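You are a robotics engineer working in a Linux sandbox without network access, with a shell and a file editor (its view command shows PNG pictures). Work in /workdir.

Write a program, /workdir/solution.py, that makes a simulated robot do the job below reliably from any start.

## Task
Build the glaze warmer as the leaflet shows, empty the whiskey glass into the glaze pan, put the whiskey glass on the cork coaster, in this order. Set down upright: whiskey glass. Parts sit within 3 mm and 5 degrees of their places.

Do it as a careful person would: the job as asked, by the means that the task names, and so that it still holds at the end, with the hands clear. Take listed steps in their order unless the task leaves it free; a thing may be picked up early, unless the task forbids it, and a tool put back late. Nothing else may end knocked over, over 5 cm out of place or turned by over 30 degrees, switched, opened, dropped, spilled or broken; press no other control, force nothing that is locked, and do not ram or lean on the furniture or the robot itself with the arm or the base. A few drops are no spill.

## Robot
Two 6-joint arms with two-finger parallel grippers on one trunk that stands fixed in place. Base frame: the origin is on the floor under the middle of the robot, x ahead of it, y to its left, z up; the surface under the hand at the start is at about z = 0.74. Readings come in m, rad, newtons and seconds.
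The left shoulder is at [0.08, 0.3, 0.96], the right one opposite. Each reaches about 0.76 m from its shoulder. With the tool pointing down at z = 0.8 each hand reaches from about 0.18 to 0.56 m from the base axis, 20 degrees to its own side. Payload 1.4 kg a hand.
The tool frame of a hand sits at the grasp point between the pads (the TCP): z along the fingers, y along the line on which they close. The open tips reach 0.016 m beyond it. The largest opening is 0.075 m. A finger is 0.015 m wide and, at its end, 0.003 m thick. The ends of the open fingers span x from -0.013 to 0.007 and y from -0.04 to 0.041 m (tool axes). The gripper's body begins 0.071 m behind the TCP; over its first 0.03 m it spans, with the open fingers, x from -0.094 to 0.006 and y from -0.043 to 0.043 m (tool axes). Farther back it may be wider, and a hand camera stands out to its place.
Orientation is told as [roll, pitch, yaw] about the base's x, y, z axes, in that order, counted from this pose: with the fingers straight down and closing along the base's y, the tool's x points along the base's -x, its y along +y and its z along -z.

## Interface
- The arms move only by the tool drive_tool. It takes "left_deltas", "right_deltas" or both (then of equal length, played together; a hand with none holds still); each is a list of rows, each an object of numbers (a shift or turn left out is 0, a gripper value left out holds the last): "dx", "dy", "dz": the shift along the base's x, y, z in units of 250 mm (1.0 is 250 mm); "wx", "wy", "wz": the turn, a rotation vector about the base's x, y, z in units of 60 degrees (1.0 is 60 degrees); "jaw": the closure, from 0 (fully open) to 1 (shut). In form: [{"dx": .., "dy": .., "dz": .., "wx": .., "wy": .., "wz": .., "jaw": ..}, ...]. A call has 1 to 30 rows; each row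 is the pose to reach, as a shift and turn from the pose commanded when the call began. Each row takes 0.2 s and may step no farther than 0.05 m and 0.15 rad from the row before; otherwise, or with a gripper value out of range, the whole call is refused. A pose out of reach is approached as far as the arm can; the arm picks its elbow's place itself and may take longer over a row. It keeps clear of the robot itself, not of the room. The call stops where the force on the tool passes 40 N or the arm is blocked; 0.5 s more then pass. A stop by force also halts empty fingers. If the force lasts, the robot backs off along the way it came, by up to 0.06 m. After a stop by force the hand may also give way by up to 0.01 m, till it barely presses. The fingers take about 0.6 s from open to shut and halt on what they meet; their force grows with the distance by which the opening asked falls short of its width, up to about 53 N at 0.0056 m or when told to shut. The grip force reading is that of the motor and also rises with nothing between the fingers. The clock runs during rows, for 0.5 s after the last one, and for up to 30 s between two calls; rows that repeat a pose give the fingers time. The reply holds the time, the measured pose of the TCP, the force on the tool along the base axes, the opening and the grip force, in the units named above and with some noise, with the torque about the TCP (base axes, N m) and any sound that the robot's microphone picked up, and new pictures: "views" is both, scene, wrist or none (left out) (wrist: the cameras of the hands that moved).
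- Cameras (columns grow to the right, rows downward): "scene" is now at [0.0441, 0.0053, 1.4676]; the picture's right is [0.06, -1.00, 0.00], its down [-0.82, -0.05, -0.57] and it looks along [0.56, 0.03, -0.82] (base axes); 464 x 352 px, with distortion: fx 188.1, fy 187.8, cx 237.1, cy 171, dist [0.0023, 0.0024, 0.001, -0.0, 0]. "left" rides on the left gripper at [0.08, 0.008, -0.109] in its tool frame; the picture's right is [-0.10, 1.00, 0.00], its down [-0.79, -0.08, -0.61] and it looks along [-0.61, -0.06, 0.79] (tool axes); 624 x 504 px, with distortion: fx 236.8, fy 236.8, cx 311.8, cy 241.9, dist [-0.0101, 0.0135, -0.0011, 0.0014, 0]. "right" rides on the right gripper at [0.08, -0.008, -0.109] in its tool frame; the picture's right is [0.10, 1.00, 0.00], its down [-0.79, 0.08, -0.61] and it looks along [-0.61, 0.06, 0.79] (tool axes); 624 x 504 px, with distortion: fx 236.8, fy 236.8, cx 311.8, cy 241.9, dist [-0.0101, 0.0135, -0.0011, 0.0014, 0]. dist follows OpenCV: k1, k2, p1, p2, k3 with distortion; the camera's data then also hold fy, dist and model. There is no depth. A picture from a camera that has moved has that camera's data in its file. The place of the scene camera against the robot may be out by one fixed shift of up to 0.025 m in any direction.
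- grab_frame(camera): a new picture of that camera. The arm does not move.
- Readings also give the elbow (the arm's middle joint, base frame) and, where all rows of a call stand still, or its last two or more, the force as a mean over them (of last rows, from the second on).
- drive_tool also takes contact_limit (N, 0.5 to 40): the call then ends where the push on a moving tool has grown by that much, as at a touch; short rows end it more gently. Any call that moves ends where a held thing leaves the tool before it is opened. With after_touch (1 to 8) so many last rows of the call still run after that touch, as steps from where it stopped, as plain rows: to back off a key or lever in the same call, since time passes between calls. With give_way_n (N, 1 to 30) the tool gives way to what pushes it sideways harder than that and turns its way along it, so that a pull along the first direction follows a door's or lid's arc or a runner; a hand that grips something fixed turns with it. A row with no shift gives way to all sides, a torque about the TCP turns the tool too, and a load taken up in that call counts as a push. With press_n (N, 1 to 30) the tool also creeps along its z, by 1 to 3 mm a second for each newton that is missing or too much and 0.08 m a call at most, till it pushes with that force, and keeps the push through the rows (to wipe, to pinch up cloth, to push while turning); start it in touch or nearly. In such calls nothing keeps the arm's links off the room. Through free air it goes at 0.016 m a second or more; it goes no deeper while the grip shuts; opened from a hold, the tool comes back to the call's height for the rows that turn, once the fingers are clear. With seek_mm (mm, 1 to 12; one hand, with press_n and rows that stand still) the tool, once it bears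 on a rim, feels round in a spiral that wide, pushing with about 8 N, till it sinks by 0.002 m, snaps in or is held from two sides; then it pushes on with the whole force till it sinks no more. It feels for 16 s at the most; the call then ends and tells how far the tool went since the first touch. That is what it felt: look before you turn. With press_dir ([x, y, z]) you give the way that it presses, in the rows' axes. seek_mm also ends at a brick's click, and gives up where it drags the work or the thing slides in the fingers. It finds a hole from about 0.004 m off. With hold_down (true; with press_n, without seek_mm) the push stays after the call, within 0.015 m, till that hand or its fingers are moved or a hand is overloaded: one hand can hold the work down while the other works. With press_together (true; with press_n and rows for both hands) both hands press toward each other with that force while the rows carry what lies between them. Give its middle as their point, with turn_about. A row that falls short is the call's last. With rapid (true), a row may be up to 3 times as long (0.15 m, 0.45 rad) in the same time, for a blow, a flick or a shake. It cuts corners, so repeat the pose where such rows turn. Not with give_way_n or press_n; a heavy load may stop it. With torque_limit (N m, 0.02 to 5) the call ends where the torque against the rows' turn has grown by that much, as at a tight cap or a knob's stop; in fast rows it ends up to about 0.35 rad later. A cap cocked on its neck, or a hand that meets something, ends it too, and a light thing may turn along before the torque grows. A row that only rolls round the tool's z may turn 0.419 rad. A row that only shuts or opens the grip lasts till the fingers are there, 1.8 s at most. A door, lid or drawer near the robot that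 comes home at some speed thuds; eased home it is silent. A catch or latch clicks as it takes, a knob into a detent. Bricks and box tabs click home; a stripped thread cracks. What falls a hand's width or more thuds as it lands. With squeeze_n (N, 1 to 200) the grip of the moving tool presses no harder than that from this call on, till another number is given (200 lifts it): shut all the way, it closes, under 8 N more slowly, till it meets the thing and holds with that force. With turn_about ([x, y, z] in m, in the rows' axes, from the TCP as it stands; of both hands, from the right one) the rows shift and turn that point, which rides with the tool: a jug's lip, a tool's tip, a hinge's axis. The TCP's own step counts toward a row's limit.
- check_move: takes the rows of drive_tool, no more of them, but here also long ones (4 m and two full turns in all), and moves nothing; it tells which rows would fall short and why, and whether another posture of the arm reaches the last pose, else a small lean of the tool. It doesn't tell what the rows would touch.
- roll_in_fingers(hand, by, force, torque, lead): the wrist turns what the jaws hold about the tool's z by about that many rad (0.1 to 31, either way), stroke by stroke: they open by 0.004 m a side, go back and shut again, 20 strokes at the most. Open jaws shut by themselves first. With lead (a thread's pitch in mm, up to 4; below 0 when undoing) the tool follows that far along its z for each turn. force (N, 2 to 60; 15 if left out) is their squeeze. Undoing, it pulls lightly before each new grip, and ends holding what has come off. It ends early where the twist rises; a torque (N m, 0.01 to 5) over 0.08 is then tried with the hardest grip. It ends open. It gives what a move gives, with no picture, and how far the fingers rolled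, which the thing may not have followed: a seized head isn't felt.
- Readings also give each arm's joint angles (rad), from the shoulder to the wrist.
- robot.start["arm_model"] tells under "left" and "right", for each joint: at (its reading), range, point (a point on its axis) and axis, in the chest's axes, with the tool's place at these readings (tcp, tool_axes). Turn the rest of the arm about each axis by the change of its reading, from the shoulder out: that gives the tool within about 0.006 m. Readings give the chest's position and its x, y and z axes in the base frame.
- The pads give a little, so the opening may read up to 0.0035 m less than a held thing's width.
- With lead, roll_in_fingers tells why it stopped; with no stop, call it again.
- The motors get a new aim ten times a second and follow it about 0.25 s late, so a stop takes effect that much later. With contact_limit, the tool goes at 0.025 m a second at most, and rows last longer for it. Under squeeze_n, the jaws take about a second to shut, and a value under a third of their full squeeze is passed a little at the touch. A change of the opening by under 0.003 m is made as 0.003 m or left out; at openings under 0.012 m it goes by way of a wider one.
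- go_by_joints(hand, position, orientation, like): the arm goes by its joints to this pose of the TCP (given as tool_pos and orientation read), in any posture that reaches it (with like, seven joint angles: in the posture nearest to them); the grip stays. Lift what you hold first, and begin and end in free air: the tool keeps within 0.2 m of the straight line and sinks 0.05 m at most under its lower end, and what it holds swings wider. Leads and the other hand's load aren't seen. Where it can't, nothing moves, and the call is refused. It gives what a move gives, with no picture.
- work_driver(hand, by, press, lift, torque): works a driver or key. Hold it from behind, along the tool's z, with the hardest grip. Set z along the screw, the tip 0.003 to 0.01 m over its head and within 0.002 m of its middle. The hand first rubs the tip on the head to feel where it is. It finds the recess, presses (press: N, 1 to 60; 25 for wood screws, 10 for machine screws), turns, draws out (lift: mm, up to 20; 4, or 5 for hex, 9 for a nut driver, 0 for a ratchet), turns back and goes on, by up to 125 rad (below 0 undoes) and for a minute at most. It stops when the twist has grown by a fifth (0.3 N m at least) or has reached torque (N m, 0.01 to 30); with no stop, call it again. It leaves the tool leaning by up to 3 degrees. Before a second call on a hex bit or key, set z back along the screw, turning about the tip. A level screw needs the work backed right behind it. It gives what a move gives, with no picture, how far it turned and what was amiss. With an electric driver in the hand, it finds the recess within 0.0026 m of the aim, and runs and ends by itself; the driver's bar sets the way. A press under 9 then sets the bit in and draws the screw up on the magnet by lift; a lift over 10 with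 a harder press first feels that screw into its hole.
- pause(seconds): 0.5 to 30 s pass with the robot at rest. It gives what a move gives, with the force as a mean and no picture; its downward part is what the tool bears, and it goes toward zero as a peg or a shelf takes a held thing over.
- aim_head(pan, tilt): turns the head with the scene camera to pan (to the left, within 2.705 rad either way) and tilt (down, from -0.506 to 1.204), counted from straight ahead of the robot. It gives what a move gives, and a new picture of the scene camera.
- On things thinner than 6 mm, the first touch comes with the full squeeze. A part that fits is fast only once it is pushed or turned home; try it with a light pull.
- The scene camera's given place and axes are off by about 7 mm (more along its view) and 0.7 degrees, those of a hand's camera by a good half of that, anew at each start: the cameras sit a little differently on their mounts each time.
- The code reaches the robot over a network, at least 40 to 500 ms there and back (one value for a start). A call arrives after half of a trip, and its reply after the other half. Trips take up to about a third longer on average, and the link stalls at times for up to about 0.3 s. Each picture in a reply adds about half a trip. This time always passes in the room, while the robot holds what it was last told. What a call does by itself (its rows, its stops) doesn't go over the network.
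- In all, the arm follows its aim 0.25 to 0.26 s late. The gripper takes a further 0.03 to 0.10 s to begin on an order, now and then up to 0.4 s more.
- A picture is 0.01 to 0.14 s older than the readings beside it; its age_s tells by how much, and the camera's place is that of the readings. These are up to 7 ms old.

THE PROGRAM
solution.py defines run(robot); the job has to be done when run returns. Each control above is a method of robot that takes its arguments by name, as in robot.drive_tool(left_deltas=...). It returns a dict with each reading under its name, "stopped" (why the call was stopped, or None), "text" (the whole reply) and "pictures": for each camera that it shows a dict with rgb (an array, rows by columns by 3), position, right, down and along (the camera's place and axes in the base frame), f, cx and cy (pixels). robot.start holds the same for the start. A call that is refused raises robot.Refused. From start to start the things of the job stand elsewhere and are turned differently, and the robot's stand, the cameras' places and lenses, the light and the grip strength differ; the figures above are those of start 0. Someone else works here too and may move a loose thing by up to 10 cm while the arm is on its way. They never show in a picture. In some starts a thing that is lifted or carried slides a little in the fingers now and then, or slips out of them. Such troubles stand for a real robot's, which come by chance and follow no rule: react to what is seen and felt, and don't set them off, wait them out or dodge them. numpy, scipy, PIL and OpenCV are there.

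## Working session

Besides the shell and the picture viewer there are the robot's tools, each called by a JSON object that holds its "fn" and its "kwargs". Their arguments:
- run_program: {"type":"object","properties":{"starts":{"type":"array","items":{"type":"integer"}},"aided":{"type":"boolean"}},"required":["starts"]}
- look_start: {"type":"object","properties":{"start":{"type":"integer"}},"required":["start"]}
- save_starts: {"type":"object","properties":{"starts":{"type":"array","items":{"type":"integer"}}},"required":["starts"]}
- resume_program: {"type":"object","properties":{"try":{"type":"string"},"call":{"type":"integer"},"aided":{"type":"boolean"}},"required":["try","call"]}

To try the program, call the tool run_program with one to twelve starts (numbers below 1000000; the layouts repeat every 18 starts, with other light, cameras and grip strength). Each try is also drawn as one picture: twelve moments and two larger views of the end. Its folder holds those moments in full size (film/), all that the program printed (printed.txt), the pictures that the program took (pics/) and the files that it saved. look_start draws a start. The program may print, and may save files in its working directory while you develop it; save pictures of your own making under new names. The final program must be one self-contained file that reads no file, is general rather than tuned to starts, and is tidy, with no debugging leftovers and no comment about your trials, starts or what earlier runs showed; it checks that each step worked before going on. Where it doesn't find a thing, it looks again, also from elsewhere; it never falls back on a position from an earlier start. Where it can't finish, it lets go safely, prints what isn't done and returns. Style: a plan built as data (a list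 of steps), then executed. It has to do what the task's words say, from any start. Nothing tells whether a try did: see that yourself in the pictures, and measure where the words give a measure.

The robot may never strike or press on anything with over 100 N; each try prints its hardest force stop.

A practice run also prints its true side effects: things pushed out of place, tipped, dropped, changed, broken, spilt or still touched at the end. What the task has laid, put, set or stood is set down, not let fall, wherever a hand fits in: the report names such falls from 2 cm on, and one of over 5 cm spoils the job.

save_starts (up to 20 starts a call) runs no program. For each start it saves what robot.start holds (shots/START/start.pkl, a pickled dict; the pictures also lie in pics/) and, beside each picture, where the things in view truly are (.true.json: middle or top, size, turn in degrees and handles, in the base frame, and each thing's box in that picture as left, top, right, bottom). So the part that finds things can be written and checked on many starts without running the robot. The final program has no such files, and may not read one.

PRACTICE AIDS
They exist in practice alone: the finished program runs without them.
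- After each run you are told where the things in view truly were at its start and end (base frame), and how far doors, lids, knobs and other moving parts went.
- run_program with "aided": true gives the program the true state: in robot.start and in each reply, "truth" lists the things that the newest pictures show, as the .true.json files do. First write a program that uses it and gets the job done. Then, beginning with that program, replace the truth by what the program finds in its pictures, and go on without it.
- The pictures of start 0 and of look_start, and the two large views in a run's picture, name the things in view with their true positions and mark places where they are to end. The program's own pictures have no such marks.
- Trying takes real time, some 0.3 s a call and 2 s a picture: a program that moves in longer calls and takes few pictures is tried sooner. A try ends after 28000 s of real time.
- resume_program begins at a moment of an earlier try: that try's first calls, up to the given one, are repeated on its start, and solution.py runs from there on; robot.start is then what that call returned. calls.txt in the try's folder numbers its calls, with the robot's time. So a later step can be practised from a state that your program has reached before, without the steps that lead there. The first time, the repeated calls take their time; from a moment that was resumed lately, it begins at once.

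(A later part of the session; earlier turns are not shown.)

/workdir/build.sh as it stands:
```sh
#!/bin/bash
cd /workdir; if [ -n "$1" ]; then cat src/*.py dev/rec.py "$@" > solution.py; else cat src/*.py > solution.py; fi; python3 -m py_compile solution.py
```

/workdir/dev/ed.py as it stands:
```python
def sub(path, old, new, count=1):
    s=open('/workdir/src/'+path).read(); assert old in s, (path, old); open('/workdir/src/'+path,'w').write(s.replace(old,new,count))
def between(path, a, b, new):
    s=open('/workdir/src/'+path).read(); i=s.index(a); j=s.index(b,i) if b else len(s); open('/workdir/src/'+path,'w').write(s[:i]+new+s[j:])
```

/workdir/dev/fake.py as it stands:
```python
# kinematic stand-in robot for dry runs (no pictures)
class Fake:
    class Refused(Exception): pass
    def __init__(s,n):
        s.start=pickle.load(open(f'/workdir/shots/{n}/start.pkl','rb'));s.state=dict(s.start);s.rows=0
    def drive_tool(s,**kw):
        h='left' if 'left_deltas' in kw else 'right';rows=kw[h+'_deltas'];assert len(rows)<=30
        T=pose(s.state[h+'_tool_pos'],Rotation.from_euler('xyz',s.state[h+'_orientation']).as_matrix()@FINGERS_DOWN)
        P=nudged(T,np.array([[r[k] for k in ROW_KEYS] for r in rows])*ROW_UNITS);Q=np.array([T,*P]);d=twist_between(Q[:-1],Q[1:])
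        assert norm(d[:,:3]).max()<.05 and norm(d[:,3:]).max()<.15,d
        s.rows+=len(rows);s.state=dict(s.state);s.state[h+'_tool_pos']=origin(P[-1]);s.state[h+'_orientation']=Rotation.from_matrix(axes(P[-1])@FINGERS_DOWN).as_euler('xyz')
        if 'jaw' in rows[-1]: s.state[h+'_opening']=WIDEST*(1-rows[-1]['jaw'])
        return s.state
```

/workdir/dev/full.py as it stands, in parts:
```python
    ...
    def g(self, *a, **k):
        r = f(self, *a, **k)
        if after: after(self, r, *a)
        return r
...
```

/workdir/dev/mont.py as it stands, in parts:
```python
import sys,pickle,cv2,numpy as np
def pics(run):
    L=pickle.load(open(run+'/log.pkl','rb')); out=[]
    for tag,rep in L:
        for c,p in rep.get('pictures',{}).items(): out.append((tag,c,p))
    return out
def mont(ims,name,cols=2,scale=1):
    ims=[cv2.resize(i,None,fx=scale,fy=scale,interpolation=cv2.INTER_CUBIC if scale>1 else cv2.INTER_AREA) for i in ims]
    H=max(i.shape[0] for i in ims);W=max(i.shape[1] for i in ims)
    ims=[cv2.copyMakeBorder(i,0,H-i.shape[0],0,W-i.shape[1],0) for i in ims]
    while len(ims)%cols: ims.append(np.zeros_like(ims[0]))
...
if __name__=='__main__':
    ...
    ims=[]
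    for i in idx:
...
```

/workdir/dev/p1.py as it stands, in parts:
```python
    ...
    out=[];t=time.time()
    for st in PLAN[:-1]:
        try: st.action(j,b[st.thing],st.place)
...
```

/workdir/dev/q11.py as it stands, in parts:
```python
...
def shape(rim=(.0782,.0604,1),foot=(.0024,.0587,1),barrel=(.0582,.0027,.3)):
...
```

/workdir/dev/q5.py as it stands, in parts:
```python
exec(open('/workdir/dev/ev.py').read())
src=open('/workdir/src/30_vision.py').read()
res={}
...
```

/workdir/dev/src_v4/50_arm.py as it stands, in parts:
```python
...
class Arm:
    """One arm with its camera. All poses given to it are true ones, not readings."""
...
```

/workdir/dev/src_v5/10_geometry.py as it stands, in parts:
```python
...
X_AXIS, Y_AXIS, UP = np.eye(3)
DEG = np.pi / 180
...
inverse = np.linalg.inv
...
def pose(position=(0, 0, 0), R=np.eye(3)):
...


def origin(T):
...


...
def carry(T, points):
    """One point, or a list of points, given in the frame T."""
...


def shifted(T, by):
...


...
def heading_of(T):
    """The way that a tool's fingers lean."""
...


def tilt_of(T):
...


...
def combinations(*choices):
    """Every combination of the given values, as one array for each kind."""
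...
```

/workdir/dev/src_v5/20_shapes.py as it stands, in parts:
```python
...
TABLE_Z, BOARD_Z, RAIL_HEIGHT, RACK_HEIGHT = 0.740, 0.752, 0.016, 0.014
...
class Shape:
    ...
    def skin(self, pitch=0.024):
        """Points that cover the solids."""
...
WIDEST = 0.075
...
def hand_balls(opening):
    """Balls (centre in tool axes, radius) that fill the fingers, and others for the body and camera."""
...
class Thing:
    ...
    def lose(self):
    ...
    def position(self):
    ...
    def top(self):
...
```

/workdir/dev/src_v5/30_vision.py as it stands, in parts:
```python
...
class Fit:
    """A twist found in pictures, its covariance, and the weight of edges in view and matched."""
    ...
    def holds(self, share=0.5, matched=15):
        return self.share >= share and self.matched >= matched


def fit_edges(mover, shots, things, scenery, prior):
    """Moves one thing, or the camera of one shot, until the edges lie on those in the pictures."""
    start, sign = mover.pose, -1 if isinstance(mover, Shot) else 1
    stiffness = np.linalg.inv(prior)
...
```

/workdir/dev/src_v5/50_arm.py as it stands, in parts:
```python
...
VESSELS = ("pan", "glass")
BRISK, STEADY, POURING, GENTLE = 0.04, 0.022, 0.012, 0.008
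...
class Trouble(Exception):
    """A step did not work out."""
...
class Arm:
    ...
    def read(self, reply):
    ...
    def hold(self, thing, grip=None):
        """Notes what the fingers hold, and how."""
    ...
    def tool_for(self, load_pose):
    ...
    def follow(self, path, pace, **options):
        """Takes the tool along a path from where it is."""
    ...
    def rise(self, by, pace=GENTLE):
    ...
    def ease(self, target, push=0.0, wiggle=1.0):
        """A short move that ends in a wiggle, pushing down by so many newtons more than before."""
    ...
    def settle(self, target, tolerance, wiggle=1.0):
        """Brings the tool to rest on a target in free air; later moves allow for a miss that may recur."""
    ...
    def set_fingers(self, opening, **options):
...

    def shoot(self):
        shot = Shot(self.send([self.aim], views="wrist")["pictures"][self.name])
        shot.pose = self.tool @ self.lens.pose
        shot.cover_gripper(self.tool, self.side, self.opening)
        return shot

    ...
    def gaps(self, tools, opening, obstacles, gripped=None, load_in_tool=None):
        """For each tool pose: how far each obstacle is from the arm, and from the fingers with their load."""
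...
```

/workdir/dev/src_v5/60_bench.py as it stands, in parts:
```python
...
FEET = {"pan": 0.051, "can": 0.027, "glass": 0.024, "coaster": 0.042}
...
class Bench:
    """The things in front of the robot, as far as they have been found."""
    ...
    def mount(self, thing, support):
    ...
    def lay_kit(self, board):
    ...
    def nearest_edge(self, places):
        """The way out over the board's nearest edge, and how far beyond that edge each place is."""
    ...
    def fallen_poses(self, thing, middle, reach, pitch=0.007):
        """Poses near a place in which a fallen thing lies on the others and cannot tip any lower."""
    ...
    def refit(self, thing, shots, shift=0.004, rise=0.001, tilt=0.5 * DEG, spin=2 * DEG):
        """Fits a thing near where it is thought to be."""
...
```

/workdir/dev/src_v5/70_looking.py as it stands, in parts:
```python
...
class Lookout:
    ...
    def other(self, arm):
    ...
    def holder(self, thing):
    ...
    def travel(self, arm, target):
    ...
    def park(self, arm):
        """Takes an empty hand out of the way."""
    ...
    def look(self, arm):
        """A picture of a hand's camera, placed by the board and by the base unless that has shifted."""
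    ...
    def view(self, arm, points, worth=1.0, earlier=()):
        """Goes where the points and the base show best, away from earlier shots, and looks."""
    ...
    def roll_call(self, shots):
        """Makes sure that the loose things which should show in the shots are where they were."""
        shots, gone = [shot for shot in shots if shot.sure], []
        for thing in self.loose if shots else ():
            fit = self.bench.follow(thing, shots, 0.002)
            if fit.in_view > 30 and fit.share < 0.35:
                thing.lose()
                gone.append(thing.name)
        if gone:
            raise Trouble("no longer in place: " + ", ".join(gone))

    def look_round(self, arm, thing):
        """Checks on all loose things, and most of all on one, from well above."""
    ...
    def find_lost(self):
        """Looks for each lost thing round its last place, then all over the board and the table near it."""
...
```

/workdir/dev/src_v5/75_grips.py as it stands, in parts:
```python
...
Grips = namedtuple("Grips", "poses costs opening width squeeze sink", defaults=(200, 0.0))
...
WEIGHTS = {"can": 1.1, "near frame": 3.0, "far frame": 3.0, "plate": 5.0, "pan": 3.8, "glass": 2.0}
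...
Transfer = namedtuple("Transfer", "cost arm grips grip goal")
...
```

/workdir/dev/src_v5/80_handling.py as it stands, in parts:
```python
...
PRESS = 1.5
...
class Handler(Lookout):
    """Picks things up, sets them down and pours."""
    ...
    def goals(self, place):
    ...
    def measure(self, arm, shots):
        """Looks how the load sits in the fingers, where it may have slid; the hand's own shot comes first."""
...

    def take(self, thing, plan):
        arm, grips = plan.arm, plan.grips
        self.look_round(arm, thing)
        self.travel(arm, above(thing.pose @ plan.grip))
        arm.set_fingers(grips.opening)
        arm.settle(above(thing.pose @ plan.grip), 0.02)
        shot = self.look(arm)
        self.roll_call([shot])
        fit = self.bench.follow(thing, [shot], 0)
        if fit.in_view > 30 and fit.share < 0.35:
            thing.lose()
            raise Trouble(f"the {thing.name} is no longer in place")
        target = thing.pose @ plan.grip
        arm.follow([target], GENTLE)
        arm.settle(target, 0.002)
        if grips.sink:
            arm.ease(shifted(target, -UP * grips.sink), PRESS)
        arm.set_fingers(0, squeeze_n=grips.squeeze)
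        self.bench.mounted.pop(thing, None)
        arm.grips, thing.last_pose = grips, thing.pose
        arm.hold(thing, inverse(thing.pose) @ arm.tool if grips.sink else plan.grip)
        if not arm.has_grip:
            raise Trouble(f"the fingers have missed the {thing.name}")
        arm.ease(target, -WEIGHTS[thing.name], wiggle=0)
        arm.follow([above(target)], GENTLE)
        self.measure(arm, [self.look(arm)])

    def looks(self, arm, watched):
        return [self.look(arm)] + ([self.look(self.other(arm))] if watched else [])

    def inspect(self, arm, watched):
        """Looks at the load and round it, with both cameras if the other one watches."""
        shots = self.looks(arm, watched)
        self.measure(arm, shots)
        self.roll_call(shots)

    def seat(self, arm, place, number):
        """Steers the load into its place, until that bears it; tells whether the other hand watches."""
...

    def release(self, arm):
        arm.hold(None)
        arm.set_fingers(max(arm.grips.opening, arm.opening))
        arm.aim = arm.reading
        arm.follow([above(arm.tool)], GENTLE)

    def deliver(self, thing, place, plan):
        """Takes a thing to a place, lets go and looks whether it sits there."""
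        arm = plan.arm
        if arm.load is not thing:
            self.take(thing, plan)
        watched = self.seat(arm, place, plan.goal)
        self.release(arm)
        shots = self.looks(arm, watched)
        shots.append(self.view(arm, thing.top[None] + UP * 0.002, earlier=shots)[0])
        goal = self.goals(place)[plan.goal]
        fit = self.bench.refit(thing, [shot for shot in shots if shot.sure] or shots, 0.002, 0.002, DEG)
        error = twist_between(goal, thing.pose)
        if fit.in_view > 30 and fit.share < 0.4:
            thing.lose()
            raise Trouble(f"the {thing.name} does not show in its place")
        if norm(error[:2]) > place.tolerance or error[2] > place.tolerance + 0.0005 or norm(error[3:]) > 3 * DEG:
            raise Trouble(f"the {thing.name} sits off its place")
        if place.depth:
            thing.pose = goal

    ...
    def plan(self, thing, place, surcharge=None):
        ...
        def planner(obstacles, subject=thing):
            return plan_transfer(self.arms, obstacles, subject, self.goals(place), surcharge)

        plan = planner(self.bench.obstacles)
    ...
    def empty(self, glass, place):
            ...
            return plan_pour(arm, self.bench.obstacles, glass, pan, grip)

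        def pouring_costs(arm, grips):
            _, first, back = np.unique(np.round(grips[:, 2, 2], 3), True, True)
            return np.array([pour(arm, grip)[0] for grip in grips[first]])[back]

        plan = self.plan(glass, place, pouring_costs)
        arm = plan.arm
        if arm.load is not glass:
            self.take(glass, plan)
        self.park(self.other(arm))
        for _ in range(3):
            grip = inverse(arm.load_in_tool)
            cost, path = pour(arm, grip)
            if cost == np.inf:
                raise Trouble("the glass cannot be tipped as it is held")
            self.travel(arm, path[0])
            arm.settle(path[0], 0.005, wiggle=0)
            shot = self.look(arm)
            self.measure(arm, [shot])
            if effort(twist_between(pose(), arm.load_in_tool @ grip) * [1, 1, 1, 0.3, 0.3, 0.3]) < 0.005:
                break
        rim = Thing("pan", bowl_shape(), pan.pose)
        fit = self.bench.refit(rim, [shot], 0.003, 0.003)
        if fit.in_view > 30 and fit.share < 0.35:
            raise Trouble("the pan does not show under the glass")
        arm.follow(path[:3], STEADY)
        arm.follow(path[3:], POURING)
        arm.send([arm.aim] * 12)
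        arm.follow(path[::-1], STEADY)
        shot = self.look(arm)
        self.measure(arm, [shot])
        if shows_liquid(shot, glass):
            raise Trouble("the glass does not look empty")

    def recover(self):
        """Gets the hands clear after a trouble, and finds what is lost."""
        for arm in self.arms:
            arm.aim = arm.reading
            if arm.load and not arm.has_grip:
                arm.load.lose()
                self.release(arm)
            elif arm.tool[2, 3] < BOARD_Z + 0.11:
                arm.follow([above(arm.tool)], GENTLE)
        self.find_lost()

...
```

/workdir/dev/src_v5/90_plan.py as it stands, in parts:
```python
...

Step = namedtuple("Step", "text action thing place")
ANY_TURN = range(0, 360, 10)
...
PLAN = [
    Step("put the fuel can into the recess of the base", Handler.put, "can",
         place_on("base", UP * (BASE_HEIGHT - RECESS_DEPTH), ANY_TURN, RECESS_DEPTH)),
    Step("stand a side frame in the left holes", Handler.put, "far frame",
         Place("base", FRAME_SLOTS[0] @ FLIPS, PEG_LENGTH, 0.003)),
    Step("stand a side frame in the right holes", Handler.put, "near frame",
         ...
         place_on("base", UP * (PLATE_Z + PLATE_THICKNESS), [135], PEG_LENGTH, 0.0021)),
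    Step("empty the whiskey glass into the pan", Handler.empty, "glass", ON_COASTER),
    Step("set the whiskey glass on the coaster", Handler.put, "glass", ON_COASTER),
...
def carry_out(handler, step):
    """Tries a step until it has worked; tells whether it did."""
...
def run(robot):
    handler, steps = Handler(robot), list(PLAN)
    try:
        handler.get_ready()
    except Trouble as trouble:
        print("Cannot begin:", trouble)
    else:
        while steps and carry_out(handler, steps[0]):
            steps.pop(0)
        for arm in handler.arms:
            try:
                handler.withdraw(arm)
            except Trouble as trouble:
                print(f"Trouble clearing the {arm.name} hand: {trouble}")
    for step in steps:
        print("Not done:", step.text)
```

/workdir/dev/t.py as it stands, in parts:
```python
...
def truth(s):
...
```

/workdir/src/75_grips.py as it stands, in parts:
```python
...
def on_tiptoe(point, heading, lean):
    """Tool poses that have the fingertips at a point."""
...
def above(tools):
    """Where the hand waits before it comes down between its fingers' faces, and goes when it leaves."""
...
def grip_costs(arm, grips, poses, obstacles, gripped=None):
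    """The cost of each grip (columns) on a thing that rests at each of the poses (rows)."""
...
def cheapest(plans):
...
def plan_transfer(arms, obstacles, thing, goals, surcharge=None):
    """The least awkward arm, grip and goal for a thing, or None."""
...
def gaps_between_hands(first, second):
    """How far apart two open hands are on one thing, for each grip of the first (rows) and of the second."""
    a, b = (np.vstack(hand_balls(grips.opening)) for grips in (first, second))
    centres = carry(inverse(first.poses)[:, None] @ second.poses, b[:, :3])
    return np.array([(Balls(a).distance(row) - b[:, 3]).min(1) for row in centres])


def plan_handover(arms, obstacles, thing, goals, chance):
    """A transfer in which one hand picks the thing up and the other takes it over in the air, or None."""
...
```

```bash
cd /workdir && python3 - <<'E'
exec(open('/workdir/dev/ed.py').read())
between('80_handling.py','    def take(self, thing, plan):','    def looks(','''    def close_in(self, thing, plan, back=above, **doubts):
        """Brings the fingers to a thing after a last look at it; gives the tool's pose there."""
        arm, opening = plan.arm, plan.grips.opening
        arm.set_fingers(opening)
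        self.travel(arm, back(thing.pose @ plan.grip))
        arm.settle(back(thing.pose @ plan.grip), 0.02)
        shot = self.look(arm)
        self.roll_call([shot])
        if self.bench.follow(thing, [shot], 0, **doubts).fails():
            if not self.holder(thing):
                thing.lose()
            raise Trouble(f"the {thing.name} is no longer in place")
        target = thing.pose @ plan.grip
        if arm.gaps(target[None], opening, [self.other(arm).body]).min() < 0:
            raise Trouble(f"the other hand is in the way at the {thing.name}")
        arm.follow([target], GENTLE)
        arm.settle(target, 0.002)
        return target

    def pick_up(self, thing, plan):
        arm, grips = plan.arm, plan.grips
        self.look_round(arm, thing)
        target = self.close_in(thing, plan)
        if grips.sink:
            arm.ease(shifted(target, -UP * grips.sink), PRESS)
        arm.grasp(grips)
        self.bench.mounted.pop(thing, None)
        thing.last_pose = thing.pose
        arm.hold(thing, inverse(thing.pose) @ arm.tool if grips.sink else plan.grip)
        if not arm.has_grip:
            raise Trouble(f"the fingers have missed the {thing.name}")
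        arm.ease(target, -WEIGHTS[thing.name], wiggle=0)
        arm.follow([above(target)], GENTLE)

    def take_over(self, thing, plan):
        """Has the other hand hold a thing out, and takes it from there."""
        giver, arm = plan.giving.arm, plan.arm
        self.take(thing, plan.giving)
        self.park(arm)
        self.travel(giver, giver.tool_for(plan.meeting))
        self.measure(giver, [self.look(giver)])
        self.close_in(thing, plan, behind, shift=0.005, rise=0.005, tilt=2 * DEG)
        arm.grasp(plan.grips)
        if not arm.has_grip:
            self.release(arm, behind)
            raise Trouble(f"the {arm.name} hand has missed the {thing.name}")
        arm.hold(thing, plan.grip)
        self.release(giver, behind)

    def take(self, thing, plan):
        """Gets a thing into the planned grip, unless it is there already."""
        if plan.arm.load is not thing:
            (self.take_over if plan.giving else self.pick_up)(thing, plan)
            self.measure(plan.arm, [self.look(plan.arm)])

''')
sub('80_handling.py','''    def release(self, arm):
        arm.hold(None)
        arm.set_fingers(max(arm.grips.opening, arm.opening))
        arm.aim = arm.reading
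        arm.follow([above(arm.tool)], GENTLE)
''','''    def release(self, arm, back=above):
        arm.hold(None)
        arm.set_fingers(max(arm.grips.opening, arm.opening))
        arm.aim = arm.reading
        arm.follow([back(arm.tool)], GENTLE)
''')
sub('80_handling.py','''        if arm.load is not thing:
            self.take(thing, plan)
        watched = self.seat(arm, place, plan.goal)
        self.release(arm)
        shots = self.looks(arm, watched)
        shots.append(self.view(arm, thing.top[None] + UP * 0.002, earlier=shots)[0])
''','''        self.take(thing, plan)
        watched = self.seat(arm, place, plan.goal)
        self.release(arm)
        shots = [self.look(self.other(arm))] if watched else []
        while len(shots) < 2:
            shots.append(self.view(arm, thing.top[None] + UP * 0.002, earlier=shots)[0])
''')
sub('80_handling.py','''        if fit.in_view > 30 and fit.share < 0.4:
            thing.lose()''','''        if fit.fails(0.4):
            thing.lose()''')
sub('80_handling.py','''        fit = self.bench.refit(rim, [shot], 0.003, 0.003)
        if fit.in_view > 30 and fit.share < 0.35:
''','''        if self.bench.refit(rim, [shot], 0.003, 0.003).fails():
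''')
sub('80_handling.py','''        if arm.load is not glass:
            self.take(glass, plan)
''','''        self.take(glass, plan)
''')
sub('80_handling.py','''    def looks(self, arm, watched):
        return [self.look(arm)] + ([self.look(self.other(arm))] if watched else [])

''','')
sub('80_handling.py','''        shots = self.looks(arm, watched)
        self.measure(arm, shots)''','''        shots = [self.look(arm)] + ([self.look(self.other(arm))] if watched else [])
        self.measure(arm, shots)''')
sub('80_handling.py','''            return plan_transfer(self.arms, obstacles, subject, self.goals(place), surcharge)
''','''            direct = plan_transfer(self.arms, obstacles, subject, self.goals(place), surcharge)
            if direct or thing.name in VESSELS:
                return direct
            return plan_handover(self.arms, obstacles, subject, self.goals(place), self.chance)
''')
sub('80_handling.py','''    def recover(self):''','''    def level(self, coaster, _):
        """Nudges a coaster that hangs over the board's edge onto the board, for a glass to stand upright on it."""
        def overhang():
            out, beyond = self.bench.nearest_edge(coaster.position)
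            return out, (beyond + 0.02) * (-0.008 < beyond < 0.025)

        out, push = overhang()
        if not push:
            return
        heading, lean = combinations(np.arange(0, 360, 15) * DEG, np.array([0, 10, 20]) * DEG)
        beside = np.r_[coaster.position[:2], TABLE_Z + 0.004] + out * (FEET["coaster"] + 0.015)
        nudges = Grips(inverse(coaster.pose) @ on_tiptoe(beside, heading, lean), lean, 0.0, 0.0)
        ends, plans = np.array([coaster.pose, shifted(coaster.pose, -out * (push + 0.012))]), []
        for arm in self.arms:
            costs = grip_costs(arm, nudges, ends, self.bench.obstacles, coaster).sum(0)
            plans.append(Transfer(costs.min(), arm, nudges, nudges.poses[costs.argmin()]))
        plan = cheapest(plans)
        if plan is None:
            raise Trouble("no hand can get at the coaster")
        self.look_round(plan.arm, coaster)
        end = shifted(self.close_in(coaster, plan), -out * (push + 0.012))
        plan.arm.follow([end], GENTLE / 2)
        plan.arm.follow([shifted(end, out * 0.01), above(shifted(end, out * 0.01))], GENTLE)
        plan.arm.set_fingers(WIDEST)
        coaster.lose()
        self.find_lost()
        if overhang()[1]:
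            raise Trouble("the coaster still hangs over the edge")

    def recover(self):''')
sub('70_looking.py','''            fit = self.bench.follow(thing, shots, 0.002)
            if fit.in_view > 30 and fit.share < 0.35:
''','''            if self.bench.follow(thing, shots, 0.002).fails():
''')
sub('30_vision.py','''        return self.share >= share and self.matched >= matched
''','''        return self.share >= share and self.matched >= matched

    def fails(self, share=0.35):
        """Whether the thing should show well and does not."""
        return self.in_view > 30 and self.share < share
''')
sub('50_arm.py','''    def shoot(self):''','''    def grasp(self, grips):
        self.grips = grips
        self.set_fingers(0, squeeze_n=grips.squeeze)

    def shoot(self):''')
sub('90_plan.py','Step = namedtuple("Step", "text action thing place")','Step = namedtuple("Step", "text action thing place needed", defaults=(None, True))')
sub('90_plan.py','''    Step("empty the whiskey''','''    Step("see that the coaster lies level", Handler.level, "coaster", needed=False),
    Step("empty the whiskey''')
sub('90_plan.py','while steps and carry_out(handler, steps[0]):','while steps and (carry_out(handler, steps[0]) or not steps[0].needed):')
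E
sed -i 's/    for st in PLAN\[:-1\]:/    for st in [*PLAN[:5],PLAN[6]]:/' dev/p1.py
export OMP_NUM_THREADS=1 OPENBLAS_NUM_THREADS=1; (python3 dev/p1.py "range(9)" > /tmp/a.txt &  python3 dev/p1.py "range(9,18)" > /tmp/b.txt; wait); cat /tmp/a.txt /tmp/b.txt
```

```text
0 can r 0.9 h20/l45>h20 | far f l 0.2 h-90/l35>h-0 | near  r 0.2 h90/l30>h-0 | plate r 0.8 h90/l45>h90 | pan l 0.1 h-45/l30>h5 | glass r 0.8 h60/l58>h60 4.9
1 can r 0.9 h-0/l45>h-0 | far f r 0.2 h-90/l40>h-0 | near  r 0.2 h-90/l30>h-0 | plate r 1.1 h-0/l35>h-0 | pan r 0.2 h-0/l50>h-45 | glass r 1.0 h-0/l62>h-0 4.4
2 can r 0.9 h-0/l45>h-0 | far f r 1.0 h90/l50>h-0 | near  r 0.2 h90/l35>h-0 | plate r 1.1 h-0/l35>h-0 | pan r 0.7 h60/l55>h15 | glass r 1.0 h-0/l62>h-0 4.0
3 can l 0.9 h-50/l45>h-40 | far f r 0.2 h90/l45>h-0 | near  r 0.2 h90/l30>h-0 | plate r 0.8 h90/l45>h90 | pan l 0.5 h41/l50>h-95 | glass r 0.8 h10/l62>h10 3.5
4 can r 0.9 h60/l45>h50 | far f r 0.2 h90/l30>h-0 | near  r 0.2 h90/l30>h-0 | plate r 0.8 h90/l45>h90 | pan r 0.1 h-0/l40>h-45 | glass r 0.8 h70/l62>h70 3.8
5 can r 1.0 h100/l40>h70 | far f r 0.3 h90/l45>h-0 | near  r 0.2 h90/l30>h-0 | plate r 0.8 h90/l45>h90 | pan l 0.2 h-0/l45>h-45 | glass r 0.8 h40/l62>h40 5.3
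6 can r 0.9 h60/l45>h50 | far f r 0.2 h90/l35>h-0 | near  r 0.2 h90/l30>h-0 | plate r 0.8 h90/l45>h90 | pan l 0.1 h-30/l35>h5 | glass r 0.7 h-0/l58>h40 3.9
7 can r 0.9 h-0/l45>h-0 | far f r 0.5 h90/l30>h-0 | near  r 0.2 h90/l30>h-0 | plate r 0.8 h90/l45>h90 | pan l 0.2 h-89/l50>h-45 | glass r 0.7 h10/l62>h10 3.8
8 can l 0.9 h-70/l45>h-50 | far f r 0.2 h90/l30>h-0 | near  r 0.2 h90/l30>h-0 | plate r 0.8 h90/l45>h90 | pan r 0.1 h10/l40>h-35 | glass r 1.0 h60/l58>h60 3.1
9 can r 1.1 h40/l35>h40 | far f r 0.2 h-90/l40>h-0 | near  r 0.2 h-90/l30>h-0 | plate r 1.1 h-0/l35>h-0 | DETOUR [0.523 0.085] pan l 0.1 h-19/l30>h30 | pan r 0.2 h30/l45>h75 | glass r 1.0 h-0/l62>h-0 7.6
10 can l 0.9 h-30/l45>h-40 | far f l 1.7 h-90/l55>h-0 | near  r 0.2 h90/l45>h-0 | plate r 1.8 h-0/l40>h-0 | pan l 0.2 h50/l45>h5 | glass l 1.4 h10/l62>h10 2.7
11 can l 0.9 h-60/l45>h-50 | far f r 0.2 h90/l30>h-0 | near  r 0.2 h90/l30>h-0 | plate r 0.8 h90/l45>h90 | pan l 0.2 h0/l45>h-45 | glass r 0.8 h50/l62>h70 2.8
12 can l 1.2 h-150/l45>h-50 | far f r 0.2 h-90/l30>h-0 | near  r 0.2 h-90/l30>h-0 | plate r 1.1 h-0/l35>h-0 | pan r 0.1 h-0/l30>h-45 | glass r 2.1 h110/l58>h90 2.1
13 can l 1.0 h-70/l45>h-50 | far f r 0.2 h90/l30>h-0 | near  r 0.2 h90/l30>h-0 | plate r 0.8 h90/l45>h90 | pan r 0.1 h-0/l40>h-45 | glass r 0.7 h70/l62>h50 2.6
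14 can l 0.9 h-50/l45>h-50 | far f l 0.2 h-90/l40>h-0 | near  r 0.2 h90/l35>h-0 | plate r 0.8 h90/l45>h90 | pan l 0.1 h-53/l35>h5 | glass l 0.9 h-60/l62>h-60 2.6
15 can l 1.0 h-90/l45>h-50 | far f l 0.4 h-90/l55>h-0 | near  r 0.2 h90/l45>h-0 | plate r 1.8 h-0/l40>h-0 | pan l 0.2 h50/l45>h5 | glass l 1.4 h20/l62>h20 2.5
16 can r 1.0 h50/l40>h50 | far f r 1.5 h90/l45>h-0 | near  r 0.2 h90/l30>h-0 | plate r 0.8 h90/l45>h90 | pan l 0.1 h-75/l45>h-45 | glass r 0.8 h10/l62>h10 2.4
17 can l 1.1 h-110/l40>h-50 | far f l 0.2 h-90/l25>h-0 | near  r 0.2 h90/l30>h-0 | plate r 0.8 h90/l45>h90 | pan l 0.1 h-60/l30>h-105 | glass r 1.0 h100/l58>h100 1.8
```

```bash
cd /workdir && cat > dev/p3.py <<'E'
# planner on randomly fallen things: python3 dev/p3.py NAME "range(..)"
exec(open('/workdir/dev/t.py').read());exec(open('/workdir/dev/fake.py').read())
def hl(T):
    z=T[:3,2];return f"h{heading_of(T)/DEG:.0f}/l{np.arccos(-z[2])/DEG:.0f}"
class P(Handler):
    def look(s,arm): return None
    def measure(s,arm,shots): pass
    def roll_call(s,shots): pass
    def view(s,arm,points,*a,**k):
        r=Handler.view(s,arm,points,*a,**k);return r
    def seat(s,arm,place,n):
        s.park(s.other(arm));g=arm.tool_for(s.goals(place)[n]);s.travel(arm,above(g));arm.follow([g],GENTLE)
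    def deliver(s,th,place,p):
        out.append(f"{'DETOUR ' if place.support=='board' else ''}{th.name} {p.arm.name[0]} {p.cost:.1f}"+(f" from {p.giving.arm.name[0]} {hl(th.pose@p.giving.grip)} meet {hl(p.meeting@p.giving.grip)} {hl(p.meeting@p.grip)}" if p.giving else ' '+hl(th.pose@p.grip))+' %.0fs'%(time.time()-t))
        s.take(th,p);s.seat(p.arm,place,p.goal);s.release(p.arm)
Bench.follow=lambda *a,**k: Fit(0,0)
Arm.has_grip=True
name=sys.argv[1]
for s in eval(sys.argv[2]):
    rng=np.random.default_rng(s)
    j=P(Fake(0));b=j.bench;T=truth(s);b.lay_kit(T['board'])
    for a in j.arms: a.rise(.04)
    for n in FEET: b[n].pose=T[n]
    for st in PLAN:
        if st.thing==name: break
        b[st.thing].pose=j.goals(st.place)[0];b.mount(b[st.thing],b['base'])
    th=b[name];a,g=th.position,origin(j.goals(st.place)[0]);th.lose()
    mid=a+(g-a)*rng.uniform(0,1)+rng.normal(0,.03,3)
    Q=b.fallen_poses(th,mid,(.028,.028));c=carry(Q,th.shape.skin().mean(0))
    w=np.exp(-(c[:,2]-c[:,2].min())/.004);th.pose=Q[rng.choice(len(Q),p=w/w.sum())]
    out=[];t=time.time();c=carry(th.pose,th.shape.skin().mean(0));tl=tilt_of(th.pose)/DEG
    try: st.action(j,th,st.place)
    except Trouble as e: out.append('TROUBLE %s'%e)
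    print(s,np.round(c,3),'tilt %.0f'%tl,' | '.join(out),round(time.time()-t),flush=True)
E
export OMP_NUM_THREADS=1 OPENBLAS_NUM_THREADS=1; (timeout 550 python3 dev/p3.py "far frame" "range(18)" > /tmp/a.txt 2>&1 & timeout 550 python3 dev/p3.py can "range(18)" > /tmp/b.txt 2>&1; wait); cat /tmp/a.txt /tmp/b.txt
```

```text
0 [0.445 0.014 0.787] tilt 60 far frame r 7.7 from l h27/l32 meet h74/l52 h-1/l74 9s 11
1 [ 0.534 -0.203  0.777] tilt 80 far frame l 8.4 from r h70/l11 meet h130/l32 h-14/l59 4s 5
2 [ 0.507 -0.194  0.777] tilt 58 far frame l 8.6 from r h-80/l33 meet h83/l57 h-52/l43 6s 8
3 [ 0.314 -0.168  0.762] tilt 69 far frame l 7.7 from r h151/l22 meet h-69/l46 h-15/l84 7s 10
4 [ 0.495 -0.003  0.772] tilt 90 far frame l 8.1 from r h70/l20 meet h73/l56 h-38/l72 5s 7
5 [ 0.456 -0.05   0.767] tilt 90 far frame l 8.3 from r h10/l32 meet h13/l74 h-54/l86 7s 8
6 [ 0.467 -0.183  0.776] tilt 90 far frame l 9.3 from r h-60/l0 meet h94/l55 h-165/l42 6s 8
7 [ 0.492 -0.137  0.784] tilt 73 far frame l 8.7 from r h-7/l20 meet h-62/l51 h-1/l78 6s 8
8 [ 0.392 -0.206  0.776] tilt 97 far frame l 7.7 from r h41/l22 meet h-62/l51 h-1/l78 7s 9
9 [ 0.562 -0.184  0.774] tilt 90 far frame l 9.9 from r h-40/l20 meet h-28/l51 h-41/l76 2s 3
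10 [0.553 0.062 0.772] tilt 90 far frame l 11.4 from r h50/l40 meet h-77/l33 h-171/l59 3s 5
11 [ 0.395 -0.218  0.776] tilt 90 far frame l 7.7 from r h130/l10 meet h-69/l54 h-15/l80 5s 7
12 [ 0.367 -0.219  0.772] tilt 90 far frame l 7.6 from r h-30/l10 meet h-62/l51 h-1/l78 5s 6
13 [ 0.369 -0.022  0.756] tilt 90 far frame l 9.5 from r h10/l10 meet h152/l44 h-41/l60 6s 8
14 [ 0.477 -0.027  0.772] tilt 90 far frame l 7.9 from r h120/l0 meet h171/l74 h-41/l42 6s 8
15 [ 0.56  -0.063  0.776] tilt 90 far frame l 8.6 from r h140/l10 meet h145/l63 h-67/l63 6s 7
16 [ 0.48  -0.041  0.772] tilt 90 far frame l 8.3 from r h110/l10 meet h145/l76 h-76/l46 5s 7
17 [0.412 0.015 0.796] tilt 80 far frame r 7.9 from l h-57/l30 meet h48/l58 h3/l89 6s 8
0 [0.419 0.034 0.785] tilt 149 can l 8.5 from r h50/l40 meet h35/l88 h70/l55 10s 12
1 [ 0.502 -0.135  0.785] tilt 77 can r 2.1 h140/l29 0s 1
2 [ 0.417 -0.134  0.781] tilt 93 can l 9.4 from r h105/l5 meet h-25/l33 h-152/l65 2s | TROUBLE the other hand is in the way at the can 3
3 [ 0.243 -0.06   0.76 ] tilt 0 can l 1.1 h-110/l45 0s 1
4 [ 0.492 -0.04   0.797] tilt 93 can l 8.5 from r h64/l42 meet h71/l77 h2/l58 4s | TROUBLE the other hand is in the way at the can 5
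5 [ 0.46  -0.06   0.784] tilt 12 can l 0.9 h-80/l47 0s 1
6 [ 0.438 -0.125  0.791] tilt 112 can l 10.2 from r h-1/l7 meet h-60/l59 h22/l67 4s 5
7 [ 0.5   -0.11   0.798] tilt 85 can r 6.4 h-35/l55 0s 1
8 [ 0.289 -0.164  0.772] tilt 180 can l 8.5 from r h95/l15 meet h70/l88 h56/l50 6s 8
9 [ 0.567 -0.219  0.794] tilt 109 TROUBLE no hand can take the can where it has to go 2
10 [ 0.592 -0.025  0.796] tilt 90 can l 5.5 h91/l41 0s 2
11 [ 0.344 -0.099  0.772] tilt 0 can r 0.9 h30/l45 0s 1
12 [ 0.321 -0.072  0.781] tilt 86 can l 8.6 from r h62/l34 meet h77/l70 h-6/l59 5s | TROUBLE the other hand is in the way at the can 6
13 [ 0.351 -0.064  0.772] tilt 0 can r 0.9 h30/l45 0s 1
14 [ 0.467 -0.015  0.793] tilt 109 can r 8.5 from l h21/l23 meet h78/l52 h17/l81 5s | TROUBLE the other hand is in the way at the can 5
15 [ 0.567 -0.021  0.797] tilt 93 can l 9.0 from r h64/l42 meet h62/l82 h-0/l49 2s | TROUBLE the other hand is in the way at the can 2
16 [0.528 0.073 0.781] tilt 94 can r 10.5 from l h-18/l28 meet h-75/l61 h-15/l57 2s | TROUBLE the other hand is in the way at the can 2
17 [ 0.427 -0.04   0.802] tilt 49 can r 1.0 h-22/l34 0s 1
```

```bash
cd /workdir && python3 - <<'E'
exec(open('/workdir/dev/ed.py').read())
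sub('75_grips.py','''    """How far apart two open hands are on one thing, for each grip of the first (rows) and of the second."""
    a, b = (np.vstack(hand_balls(grips.opening)) for grips in (first, second))
''','''    """How far apart two hands stay on one thing, for each grip of the first (rows) and of the second."""
    a, b = (np.vstack([*hand_balls(grips.opening), hand_balls(grips.width)[0]]) for grips in (first, second))
''')
s=open('dev/p3.py').read()
s=s.replace("Arm.has_grip=True\n","Arm.has_grip=True\ndef _g(s,g): s.grips=g;s.set_fingers(g.width)\nArm.grasp=_g\n")
open('dev/p3.py','w').write(s)
E
export OMP_NUM_THREADS=1 OPENBLAS_NUM_THREADS=1; (timeout 550 python3 dev/p3.py "plate" "range(18)" > /tmp/a.txt 2>&1 & timeout 550 python3 dev/p3.py can "range(18)" > /tmp/b.txt 2>&1; wait); cat /tmp/a.txt /tmp/b.txt
```

```text
0 [ 0.516 -0.047  0.796] tilt 14 plate r 7.0 h-1/l24 0s 1
1 [ 0.639 -0.243  0.77 ] tilt 0 plate r 1.4 h-0/l35 0s 1
2 [ 0.622 -0.227  0.77 ] tilt 0 plate r 3.2 h90/l40 0s 1
3 [ 0.512 -0.206  0.754] tilt 0 TROUBLE no hand can take the plate where it has to go 11
4 [ 0.49  -0.053  0.8  ] tilt 0 plate r 0.4 h90/l45 0s 1
5 [ 0.486 -0.058  0.82 ] tilt 48 plate r 1.7 h-5/l68 0s 1
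6 [ 0.574 -0.218  0.77 ] tilt 0 plate r 7.2 h18/l30 0s 1
7 [ 0.586 -0.184  0.816] tilt 58 plate r 3.9 h37/l71 0s 1
8 [ 0.448 -0.271  0.77 ] tilt 0 plate r 1.2 h45/l35 0s 1
9 [ 0.625 -0.195  0.793] tilt 14 plate r 9.1 h-1/l29 0s 1
10 [ 0.581 -0.045  0.8  ] tilt 0 DETOUR plate l 10.0 h-0/l35 6s | plate l 0.4 h-30/l41 7s 7
11 [ 0.573 -0.23   0.77 ] tilt 8 plate r 1.6 h0/l40 0s 1
12 [ 0.463 -0.279  0.769] tilt 8 plate r 0.8 h90/l44 0s 1
13 [ 0.383 -0.074  0.77 ] tilt 0 plate r 0.8 h9/l45 0s 1
14 [ 0.496 -0.091  0.811] tilt 30 plate r 0.1 h-74/l10 0s 1
15 [ 0.636 -0.113  0.805] tilt 30 plate r 1.1 h10/l59 0s 1
16 [ 0.596 -0.07   0.832] tilt 25 plate l 6.9 h-83/l73 0s 1
17 [ 0.478 -0.044  0.793] tilt 14 plate r 1.8 h-1/l24 0s 1
0 [0.419 0.034 0.785] tilt 149 can l 8.5 from r h2/l31 meet h70/l91 h67/l54 13s 15
1 [ 0.502 -0.135  0.785] tilt 77 can r 2.1 h140/l29 0s 1
2 [ 0.417 -0.134  0.781] tilt 93 can l 10.1 from r h106/l6 meet h-63/l39 h-4/l89 3s 6
3 [ 0.243 -0.06   0.76 ] tilt 0 can l 1.1 h-110/l45 0s 1
4 [ 0.492 -0.04   0.797] tilt 93 can l 9.0 from r h64/l42 meet h71/l77 h-15/l63 4s 5
5 [ 0.46  -0.06   0.784] tilt 12 can l 0.9 h-80/l47 0s 1
6 [ 0.438 -0.125  0.791] tilt 112 can l 10.5 from r h-1/l7 meet h-60/l59 h22/l67 4s 6
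7 [ 0.5   -0.11   0.798] tilt 85 can r 6.4 h-35/l55 0s 1
8 [ 0.289 -0.164  0.772] tilt 180 can l 8.6 from r h95/l15 meet h59/l89 h36/l58 8s 10
9 [ 0.567 -0.219  0.794] tilt 109 TROUBLE no hand can take the can where it has to go 1
10 [ 0.592 -0.025  0.796] tilt 90 can l 5.5 h91/l41 0s 1
11 [ 0.344 -0.099  0.772] tilt 0 can r 0.9 h30/l45 0s 1
12 [ 0.321 -0.072  0.781] tilt 86 can l 9.3 from r h62/l34 meet h70/l68 h-19/l60 7s 9
13 [ 0.351 -0.064  0.772] tilt 0 can r 0.9 h30/l45 0s 1
14 [ 0.467 -0.015  0.793] tilt 109 can r 9.1 from l h21/l14 meet h78/l66 h6/l73 9s 11
15 [ 0.567 -0.021  0.797] tilt 93 can l 9.6 from r h64/l42 meet h73/l72 h41/l50 3s 5
16 [0.528 0.073 0.781] tilt 94 can r 11.0 from l h-18/l42 meet h-74/l60 h-30/l73 3s 4
17 [ 0.427 -0.04   0.802] tilt 49 can r 1.0 h-22/l34 0s 1
```

```bash
cd /workdir && ./build.sh dev/full.py
```

```text
(no output)
```

{"fn": "run_program", "kwargs": {"starts": [72,73,75,77,78,79,80,84], "aided": true}}

```text
start 72: the program ran to its end; ended at 699 s after 240 calls; force stops 0; side effects: none; picture: runs/018_start72/film.png
truly, at the start (base frame, m): fuel can middle [0.361, -0.005, 0.772], turned -108.0 degrees; side frame middle [0.308, -0.165, 0.797], turned 0.0 degrees; side frame middle [0.356, -0.165, 0.797], turned 0.0 degrees; top plate middle [0.512, -0.17, 0.774], turned -90.0 degrees; glaze pan middle [0.482, 0.343, 0.784], turned 85.0 degrees; whiskey glass middle [0.303, 0.127, 0.792], turned -143.0 degrees; cork coaster middle [0.294, 0.284, 0.755], turned 160.0 degrees; warmer base middle [0.502, 0.015, 0.76], turned -90.0 degrees; white prep board middle [0.442, 0.015, 0.754], turned -90.0 degrees
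truly, at the end (base frame, m): side frame middle [0.502, -0.045, 0.8], turned -90.0 degrees; side frame middle [0.503, 0.075, 0.8], turned 90.0 degrees; top plate middle [0.502, 0.015, 0.837], turned -90.0 degrees; glaze pan middle [0.471, 0.047, 0.877], turned 135.0 degrees; whiskey glass middle [0.293, 0.287, 0.798], turned -133.0 degrees; cork coaster middle [0.294, 0.284, 0.755], turned 160.0 degrees
Trouble trying to put the fuel can into the recess of the base: [21] not found: coaster
calls 240 sim time 698.6 cpu 73.7

start 73: the program ran to its end; ended at 961 s after 375 calls; force stops 0; side effects: none; picture: runs/018_start73/film.png
truly, at the start (base frame, m): fuel can middle [0.39, -0.183, 0.772], turned -121.0 degrees; side frame middle [0.408, -0.315, 0.797], turned 0.0 degrees; side frame middle [0.456, -0.315, 0.797], turned 0.0 degrees; top plate middle [0.612, -0.32, 0.774], turned -90.0 degrees; glaze pan middle [0.568, 0.05, 0.794], turned -180.0 degrees; whiskey glass middle [0.379, -0.008, 0.792], turned -100.0 degrees; cork coaster middle [0.42, 0.097, 0.755], turned -90.0 degrees; white prep board middle [0.542, -0.135, 0.754], turned -90.0 degrees; warmer base middle [0.602, -0.135, 0.76], turned -90.0 degrees
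truly, at the end (base frame, m): fuel can middle [0.602, -0.135, 0.778], turned -121.0 degrees; side frame middle [0.602, -0.195, 0.8], turned 90.0 degrees; side frame middle [0.602, -0.075, 0.8], turned 90.0 degrees; top plate middle [0.601, -0.135, 0.837], turned -90.0 degrees; glaze pan middle [0.569, -0.105, 0.877], turned 135.0 degrees; whiskey glass middle [0.421, 0.096, 0.798], turned -115.0 degrees; cork coaster middle [0.42, 0.097, 0.755], turned -90.0 degrees
Trouble trying to set the pan between the plate's pins, handle to the near left: [166] the pan does not show in the fingers
Trouble trying to set the pan between the plate's pins, handle to the near left: [191] the pan sits off its place
Trouble trying to set the pan between the plate's pins, handle to the near left: [228] the pan sits off its place
Trouble trying to set the pan between the plate's pins, handle to the near left: [265] the pan sits off its place
Trouble trying to set the pan between the plate's pins, handle to the near left: [301] the pan sits off its place
calls 375 sim time 961.4 cpu 74.2

start 75: the program ran to its end; ended at 681 s after 251 calls; force stops 0; side effects: none; picture: runs/018_start75/film.png
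truly, at the start (base frame, m): fuel can middle [0.329, -0.084, 0.772], turned 12.0 degrees; side frame middle [0.358, -0.215, 0.797], turned 0.0 degrees; side frame middle [0.406, -0.215, 0.797], turned 0.0 degrees; top plate middle [0.562, -0.22, 0.774], turned -90.0 degrees; glaze pan middle [0.496, 0.193, 0.794], turned -89.0 degrees; whiskey glass middle [0.423, -0.052, 0.792], turned -24.0 degrees; cork coaster middle [0.37, 0.197, 0.755], turned -90.0 degrees; white prep board middle [0.492, -0.035, 0.754], turned -90.0 degrees; warmer base middle [0.552, -0.035, 0.76], turned -90.0 degrees
truly, at the end (base frame, m): fuel can middle [0.552, -0.036, 0.778], turned 21.0 degrees; side frame middle [0.552, 0.025, 0.8], turned -90.0 degrees; top plate middle [0.552, -0.036, 0.837], turned -90.0 degrees; glaze pan middle [0.521, -0.002, 0.877], turned 136.0 degrees; whiskey glass middle [0.373, 0.198, 0.798], turned 20.0 degrees; cork coaster middle [0.37, 0.197, 0.755], turned -90.0 degrees
calls 251 sim time 681.0 cpu 67.8

start 77: the program ran to its end; ended at 604 s after 220 calls; force stops 0; side effects: none; picture: runs/018_start77/film.png
truly, at the start (base frame, m): fuel can middle [0.427, 0.018, 0.772], turned 92.0 degrees; side frame middle [0.358, -0.215, 0.797], turned 0.0 degrees; side frame middle [0.406, -0.215, 0.797], turned 0.0 degrees; top plate middle [0.562, -0.22, 0.774], turned -90.0 degrees; glaze pan middle [0.518, 0.15, 0.794], turned -180.0 degrees; whiskey glass middle [0.338, 0.044, 0.792], turned 82.0 degrees; cork coaster middle [0.37, 0.197, 0.755], turned -90.0 degrees; white prep board middle [0.492, -0.035, 0.754], turned -90.0 degrees; warmer base middle [0.552, -0.035, 0.76], turned -90.0 degrees
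truly, at the end (base frame, m): fuel can middle [0.552, -0.036, 0.778], turned 72.0 degrees; side frame middle [0.552, -0.095, 0.8], turned -90.0 degrees; side frame middle [0.552, 0.025, 0.8], turned -90.0 degrees; top plate middle [0.552, -0.036, 0.837], turned -90.0 degrees; glaze pan middle [0.52, -0.003, 0.877], turned 136.0 degrees; whiskey glass middle [0.371, 0.201, 0.798], turned 95.0 degrees; cork coaster middle [0.37, 0.197, 0.755], turned -90.0 degrees
calls 220 sim time 604.0 cpu 65.1

start 78: the program ran to its end; ended at 594 s after 225 calls; force stops 0; side effects: none; picture: runs/018_start78/film.png
truly, at the start (base frame, m): fuel can middle [0.308, -0.004, 0.772], turned 0.0 degrees; side frame middle [0.308, -0.215, 0.797], turned 0.0 degrees; side frame middle [0.356, -0.215, 0.797], turned 0.0 degrees; top plate middle [0.512, -0.22, 0.774], turned -90.0 degrees; glaze pan middle [0.5, 0.223, 0.794], turned 100.0 degrees; whiskey glass middle [0.366, 0.109, 0.792], turned -37.0 degrees; cork coaster middle [0.339, 0.23, 0.755], turned 143.0 degrees; white prep board middle [0.442, -0.035, 0.754], turned -90.0 degrees; warmer base middle [0.502, -0.035, 0.76], turned -90.0 degrees
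truly, at the end (base frame, m): fuel can middle [0.502, -0.035, 0.778], turned -10.0 degrees; side frame middle [0.501, -0.096, 0.8], turned -90.0 degrees; side frame middle [0.502, 0.025, 0.8], turned -90.0 degrees; top plate middle [0.502, -0.035, 0.837], turned -90.0 degrees; glaze pan middle [0.47, -0.004, 0.877], turned 135.0 degrees; whiskey glass middle [0.341, 0.229, 0.798], turned -67.0 degrees; cork coaster middle [0.339, 0.23, 0.755], turned 143.0 degrees
calls 225 sim time 593.6 cpu 67.1

start 79: the program ran to its end; ended at 597 s after 234 calls; force stops 0; side effects: none; picture: runs/018_start79/film.png
truly, at the start (base frame, m): fuel can middle [0.427, -0.11, 0.772], turned -16.0 degrees; side frame middle [0.358, -0.265, 0.797], turned 0.0 degrees; side frame middle [0.406, -0.265, 0.797], turned 0.0 degrees; top plate middle [0.562, -0.27, 0.774], turned -90.0 degrees; glaze pan middle [0.539, 0.161, 0.794], turned 91.0 degrees; whiskey glass middle [0.422, 0.025, 0.792], turned -105.0 degrees; cork coaster middle [0.363, 0.183, 0.755], turned 68.0 degrees; white prep board middle [0.492, -0.085, 0.754], turned -90.0 degrees; warmer base middle [0.552, -0.085, 0.76], turned -90.0 degrees
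truly, at the end (base frame, m): fuel can middle [0.552, -0.085, 0.778], turned -16.0 degrees; side frame middle [0.553, -0.145, 0.8], turned -90.0 degrees; side frame middle [0.552, -0.025, 0.8], turned -90.0 degrees; top plate middle [0.553, -0.086, 0.837], turned -90.0 degrees; glaze pan middle [0.519, -0.055, 0.877], turned 137.0 degrees; whiskey glass middle [0.366, 0.185, 0.798], turned -85.0 degrees; cork coaster middle [0.363, 0.183, 0.755], turned 68.0 degrees
calls 234 sim time 596.6 cpu 59.6

start 80: the program ran to its end; ended at 971 s after 376 calls; force stops 1, the hardest at 40 N; side effects: none; picture: runs/018_start80/film.png
truly, at the start (base frame, m): fuel can middle [0.287, -0.152, 0.772], turned 171.0 degrees; side frame middle [0.308, -0.265, 0.797], turned 0.0 degrees; side frame middle [0.356, -0.265, 0.797], turned 0.0 degrees; top plate middle [0.512, -0.27, 0.774], turned -90.0 degrees; glaze pan middle [0.468, 0.1, 0.794], turned -180.0 degrees; whiskey glass middle [0.316, 0.06, 0.792], turned -179.0 degrees; cork coaster middle [0.304, 0.203, 0.753], turned 0.0 degrees; white prep board middle [0.442, -0.085, 0.754], turned -90.0 degrees; warmer base middle [0.502, -0.085, 0.76], turned -90.0 degrees; glaze warmer leaflet middle [0.768, -0.063, 0.873], turned -101.0 degrees
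truly, at the end (base frame, m): fuel can middle [0.501, -0.086, 0.778], turned -169.0 degrees; side frame middle [0.502, -0.145, 0.8], turned -90.0 degrees; side frame middle [0.502, -0.025, 0.8], turned -90.0 degrees; top plate middle [0.503, -0.085, 0.837], turned -90.0 degrees; glaze pan middle [0.51, 0.128, 0.794], turned -176.0 degrees; whiskey glass middle [0.316, 0.06, 0.792], turned -179.0 degrees; cork coaster middle [0.304, 0.205, 0.753], turned -1.0 degrees; warmer base middle [0.502, -0.085, 0.76], turned -90.0 degrees; white prep board middle [0.442, -0.085, 0.754], turned -90.0 degrees; glaze warmer leaflet middle [0.768, -0.063, 0.873], turned -101.0 degrees
Trouble trying to set the pan between the plate's pins, handle to the near left: [152] no longer in place: pan
Trouble trying to set the pan between the plate's pins, handle to the near left: [203] the pan does not go into its place
Trouble trying to set the pan between the plate's pins, handle to the near left: [235] the pan does not go into its place
Trouble trying to set the pan between the plate's pins, handle to the near left: [273] the pan does not go into its place
Trouble trying to set the pan between the plate's pins, handle to the near left: [309] the pan does not go into its place
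Trouble trying to set the pan between the plate's pins, handle to the near left: [346] the pan does not go into its place
   [376] STOPPED stopped in row 1 (left hand): the force on the tool passed its limit at 40 N (the readings are from after the stop); the commanded pose is now the measured one
Trouble clearing the left hand: [376] the left hand was stopped: stopped in row 1 (left hand): the force on the tool passed its limit at 40 N (the readings are from after the stop); the commanded pose is now the measured one
Not done: set the pan between the plate's pins, handle to the near left
Not done: see that the coaster lies level
Not done: empty the whiskey glass into the pan
Not done: set the whiskey glass on the coaster
calls 376 sim time 970.8 cpu 78.9

start 84: the program ran to its end; ended at 614 s after 240 calls; force stops 0; side effects: none; picture: runs/018_start84/film.png
truly, at the start (base frame, m): fuel can middle [0.226, -0.118, 0.772], turned -164.0 degrees; side frame middle [0.258, -0.315, 0.797], turned 0.0 degrees; side frame middle [0.306, -0.315, 0.797], turned 0.0 degrees; top plate middle [0.462, -0.32, 0.774], turned -90.0 degrees; glaze pan middle [0.418, 0.05, 0.794], turned -180.0 degrees; whiskey glass middle [0.227, 0.003, 0.792], turned -150.0 degrees; cork coaster middle [0.27, 0.097, 0.755], turned -90.0 degrees; white prep board middle [0.392, -0.135, 0.754], turned -90.0 degrees; warmer base middle [0.452, -0.135, 0.76], turned -90.0 degrees; glaze warmer leaflet middle [0.709, -0.105, 0.873], turned -84.0 degrees
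truly, at the end (base frame, m): fuel can middle [0.452, -0.135, 0.778], turned -63.0 degrees; side frame middle [0.452, -0.195, 0.8], turned 90.0 degrees; side frame middle [0.452, -0.076, 0.8], turned 90.0 degrees; top plate middle [0.452, -0.135, 0.837], turned -90.0 degrees; glaze pan middle [0.421, -0.103, 0.877], turned 135.0 degrees; whiskey glass middle [0.27, 0.095, 0.798], turned -98.0 degrees; cork coaster middle [0.27, 0.097, 0.755], turned -90.0 degrees
calls 240 sim time 614.0 cpu 60.3
```

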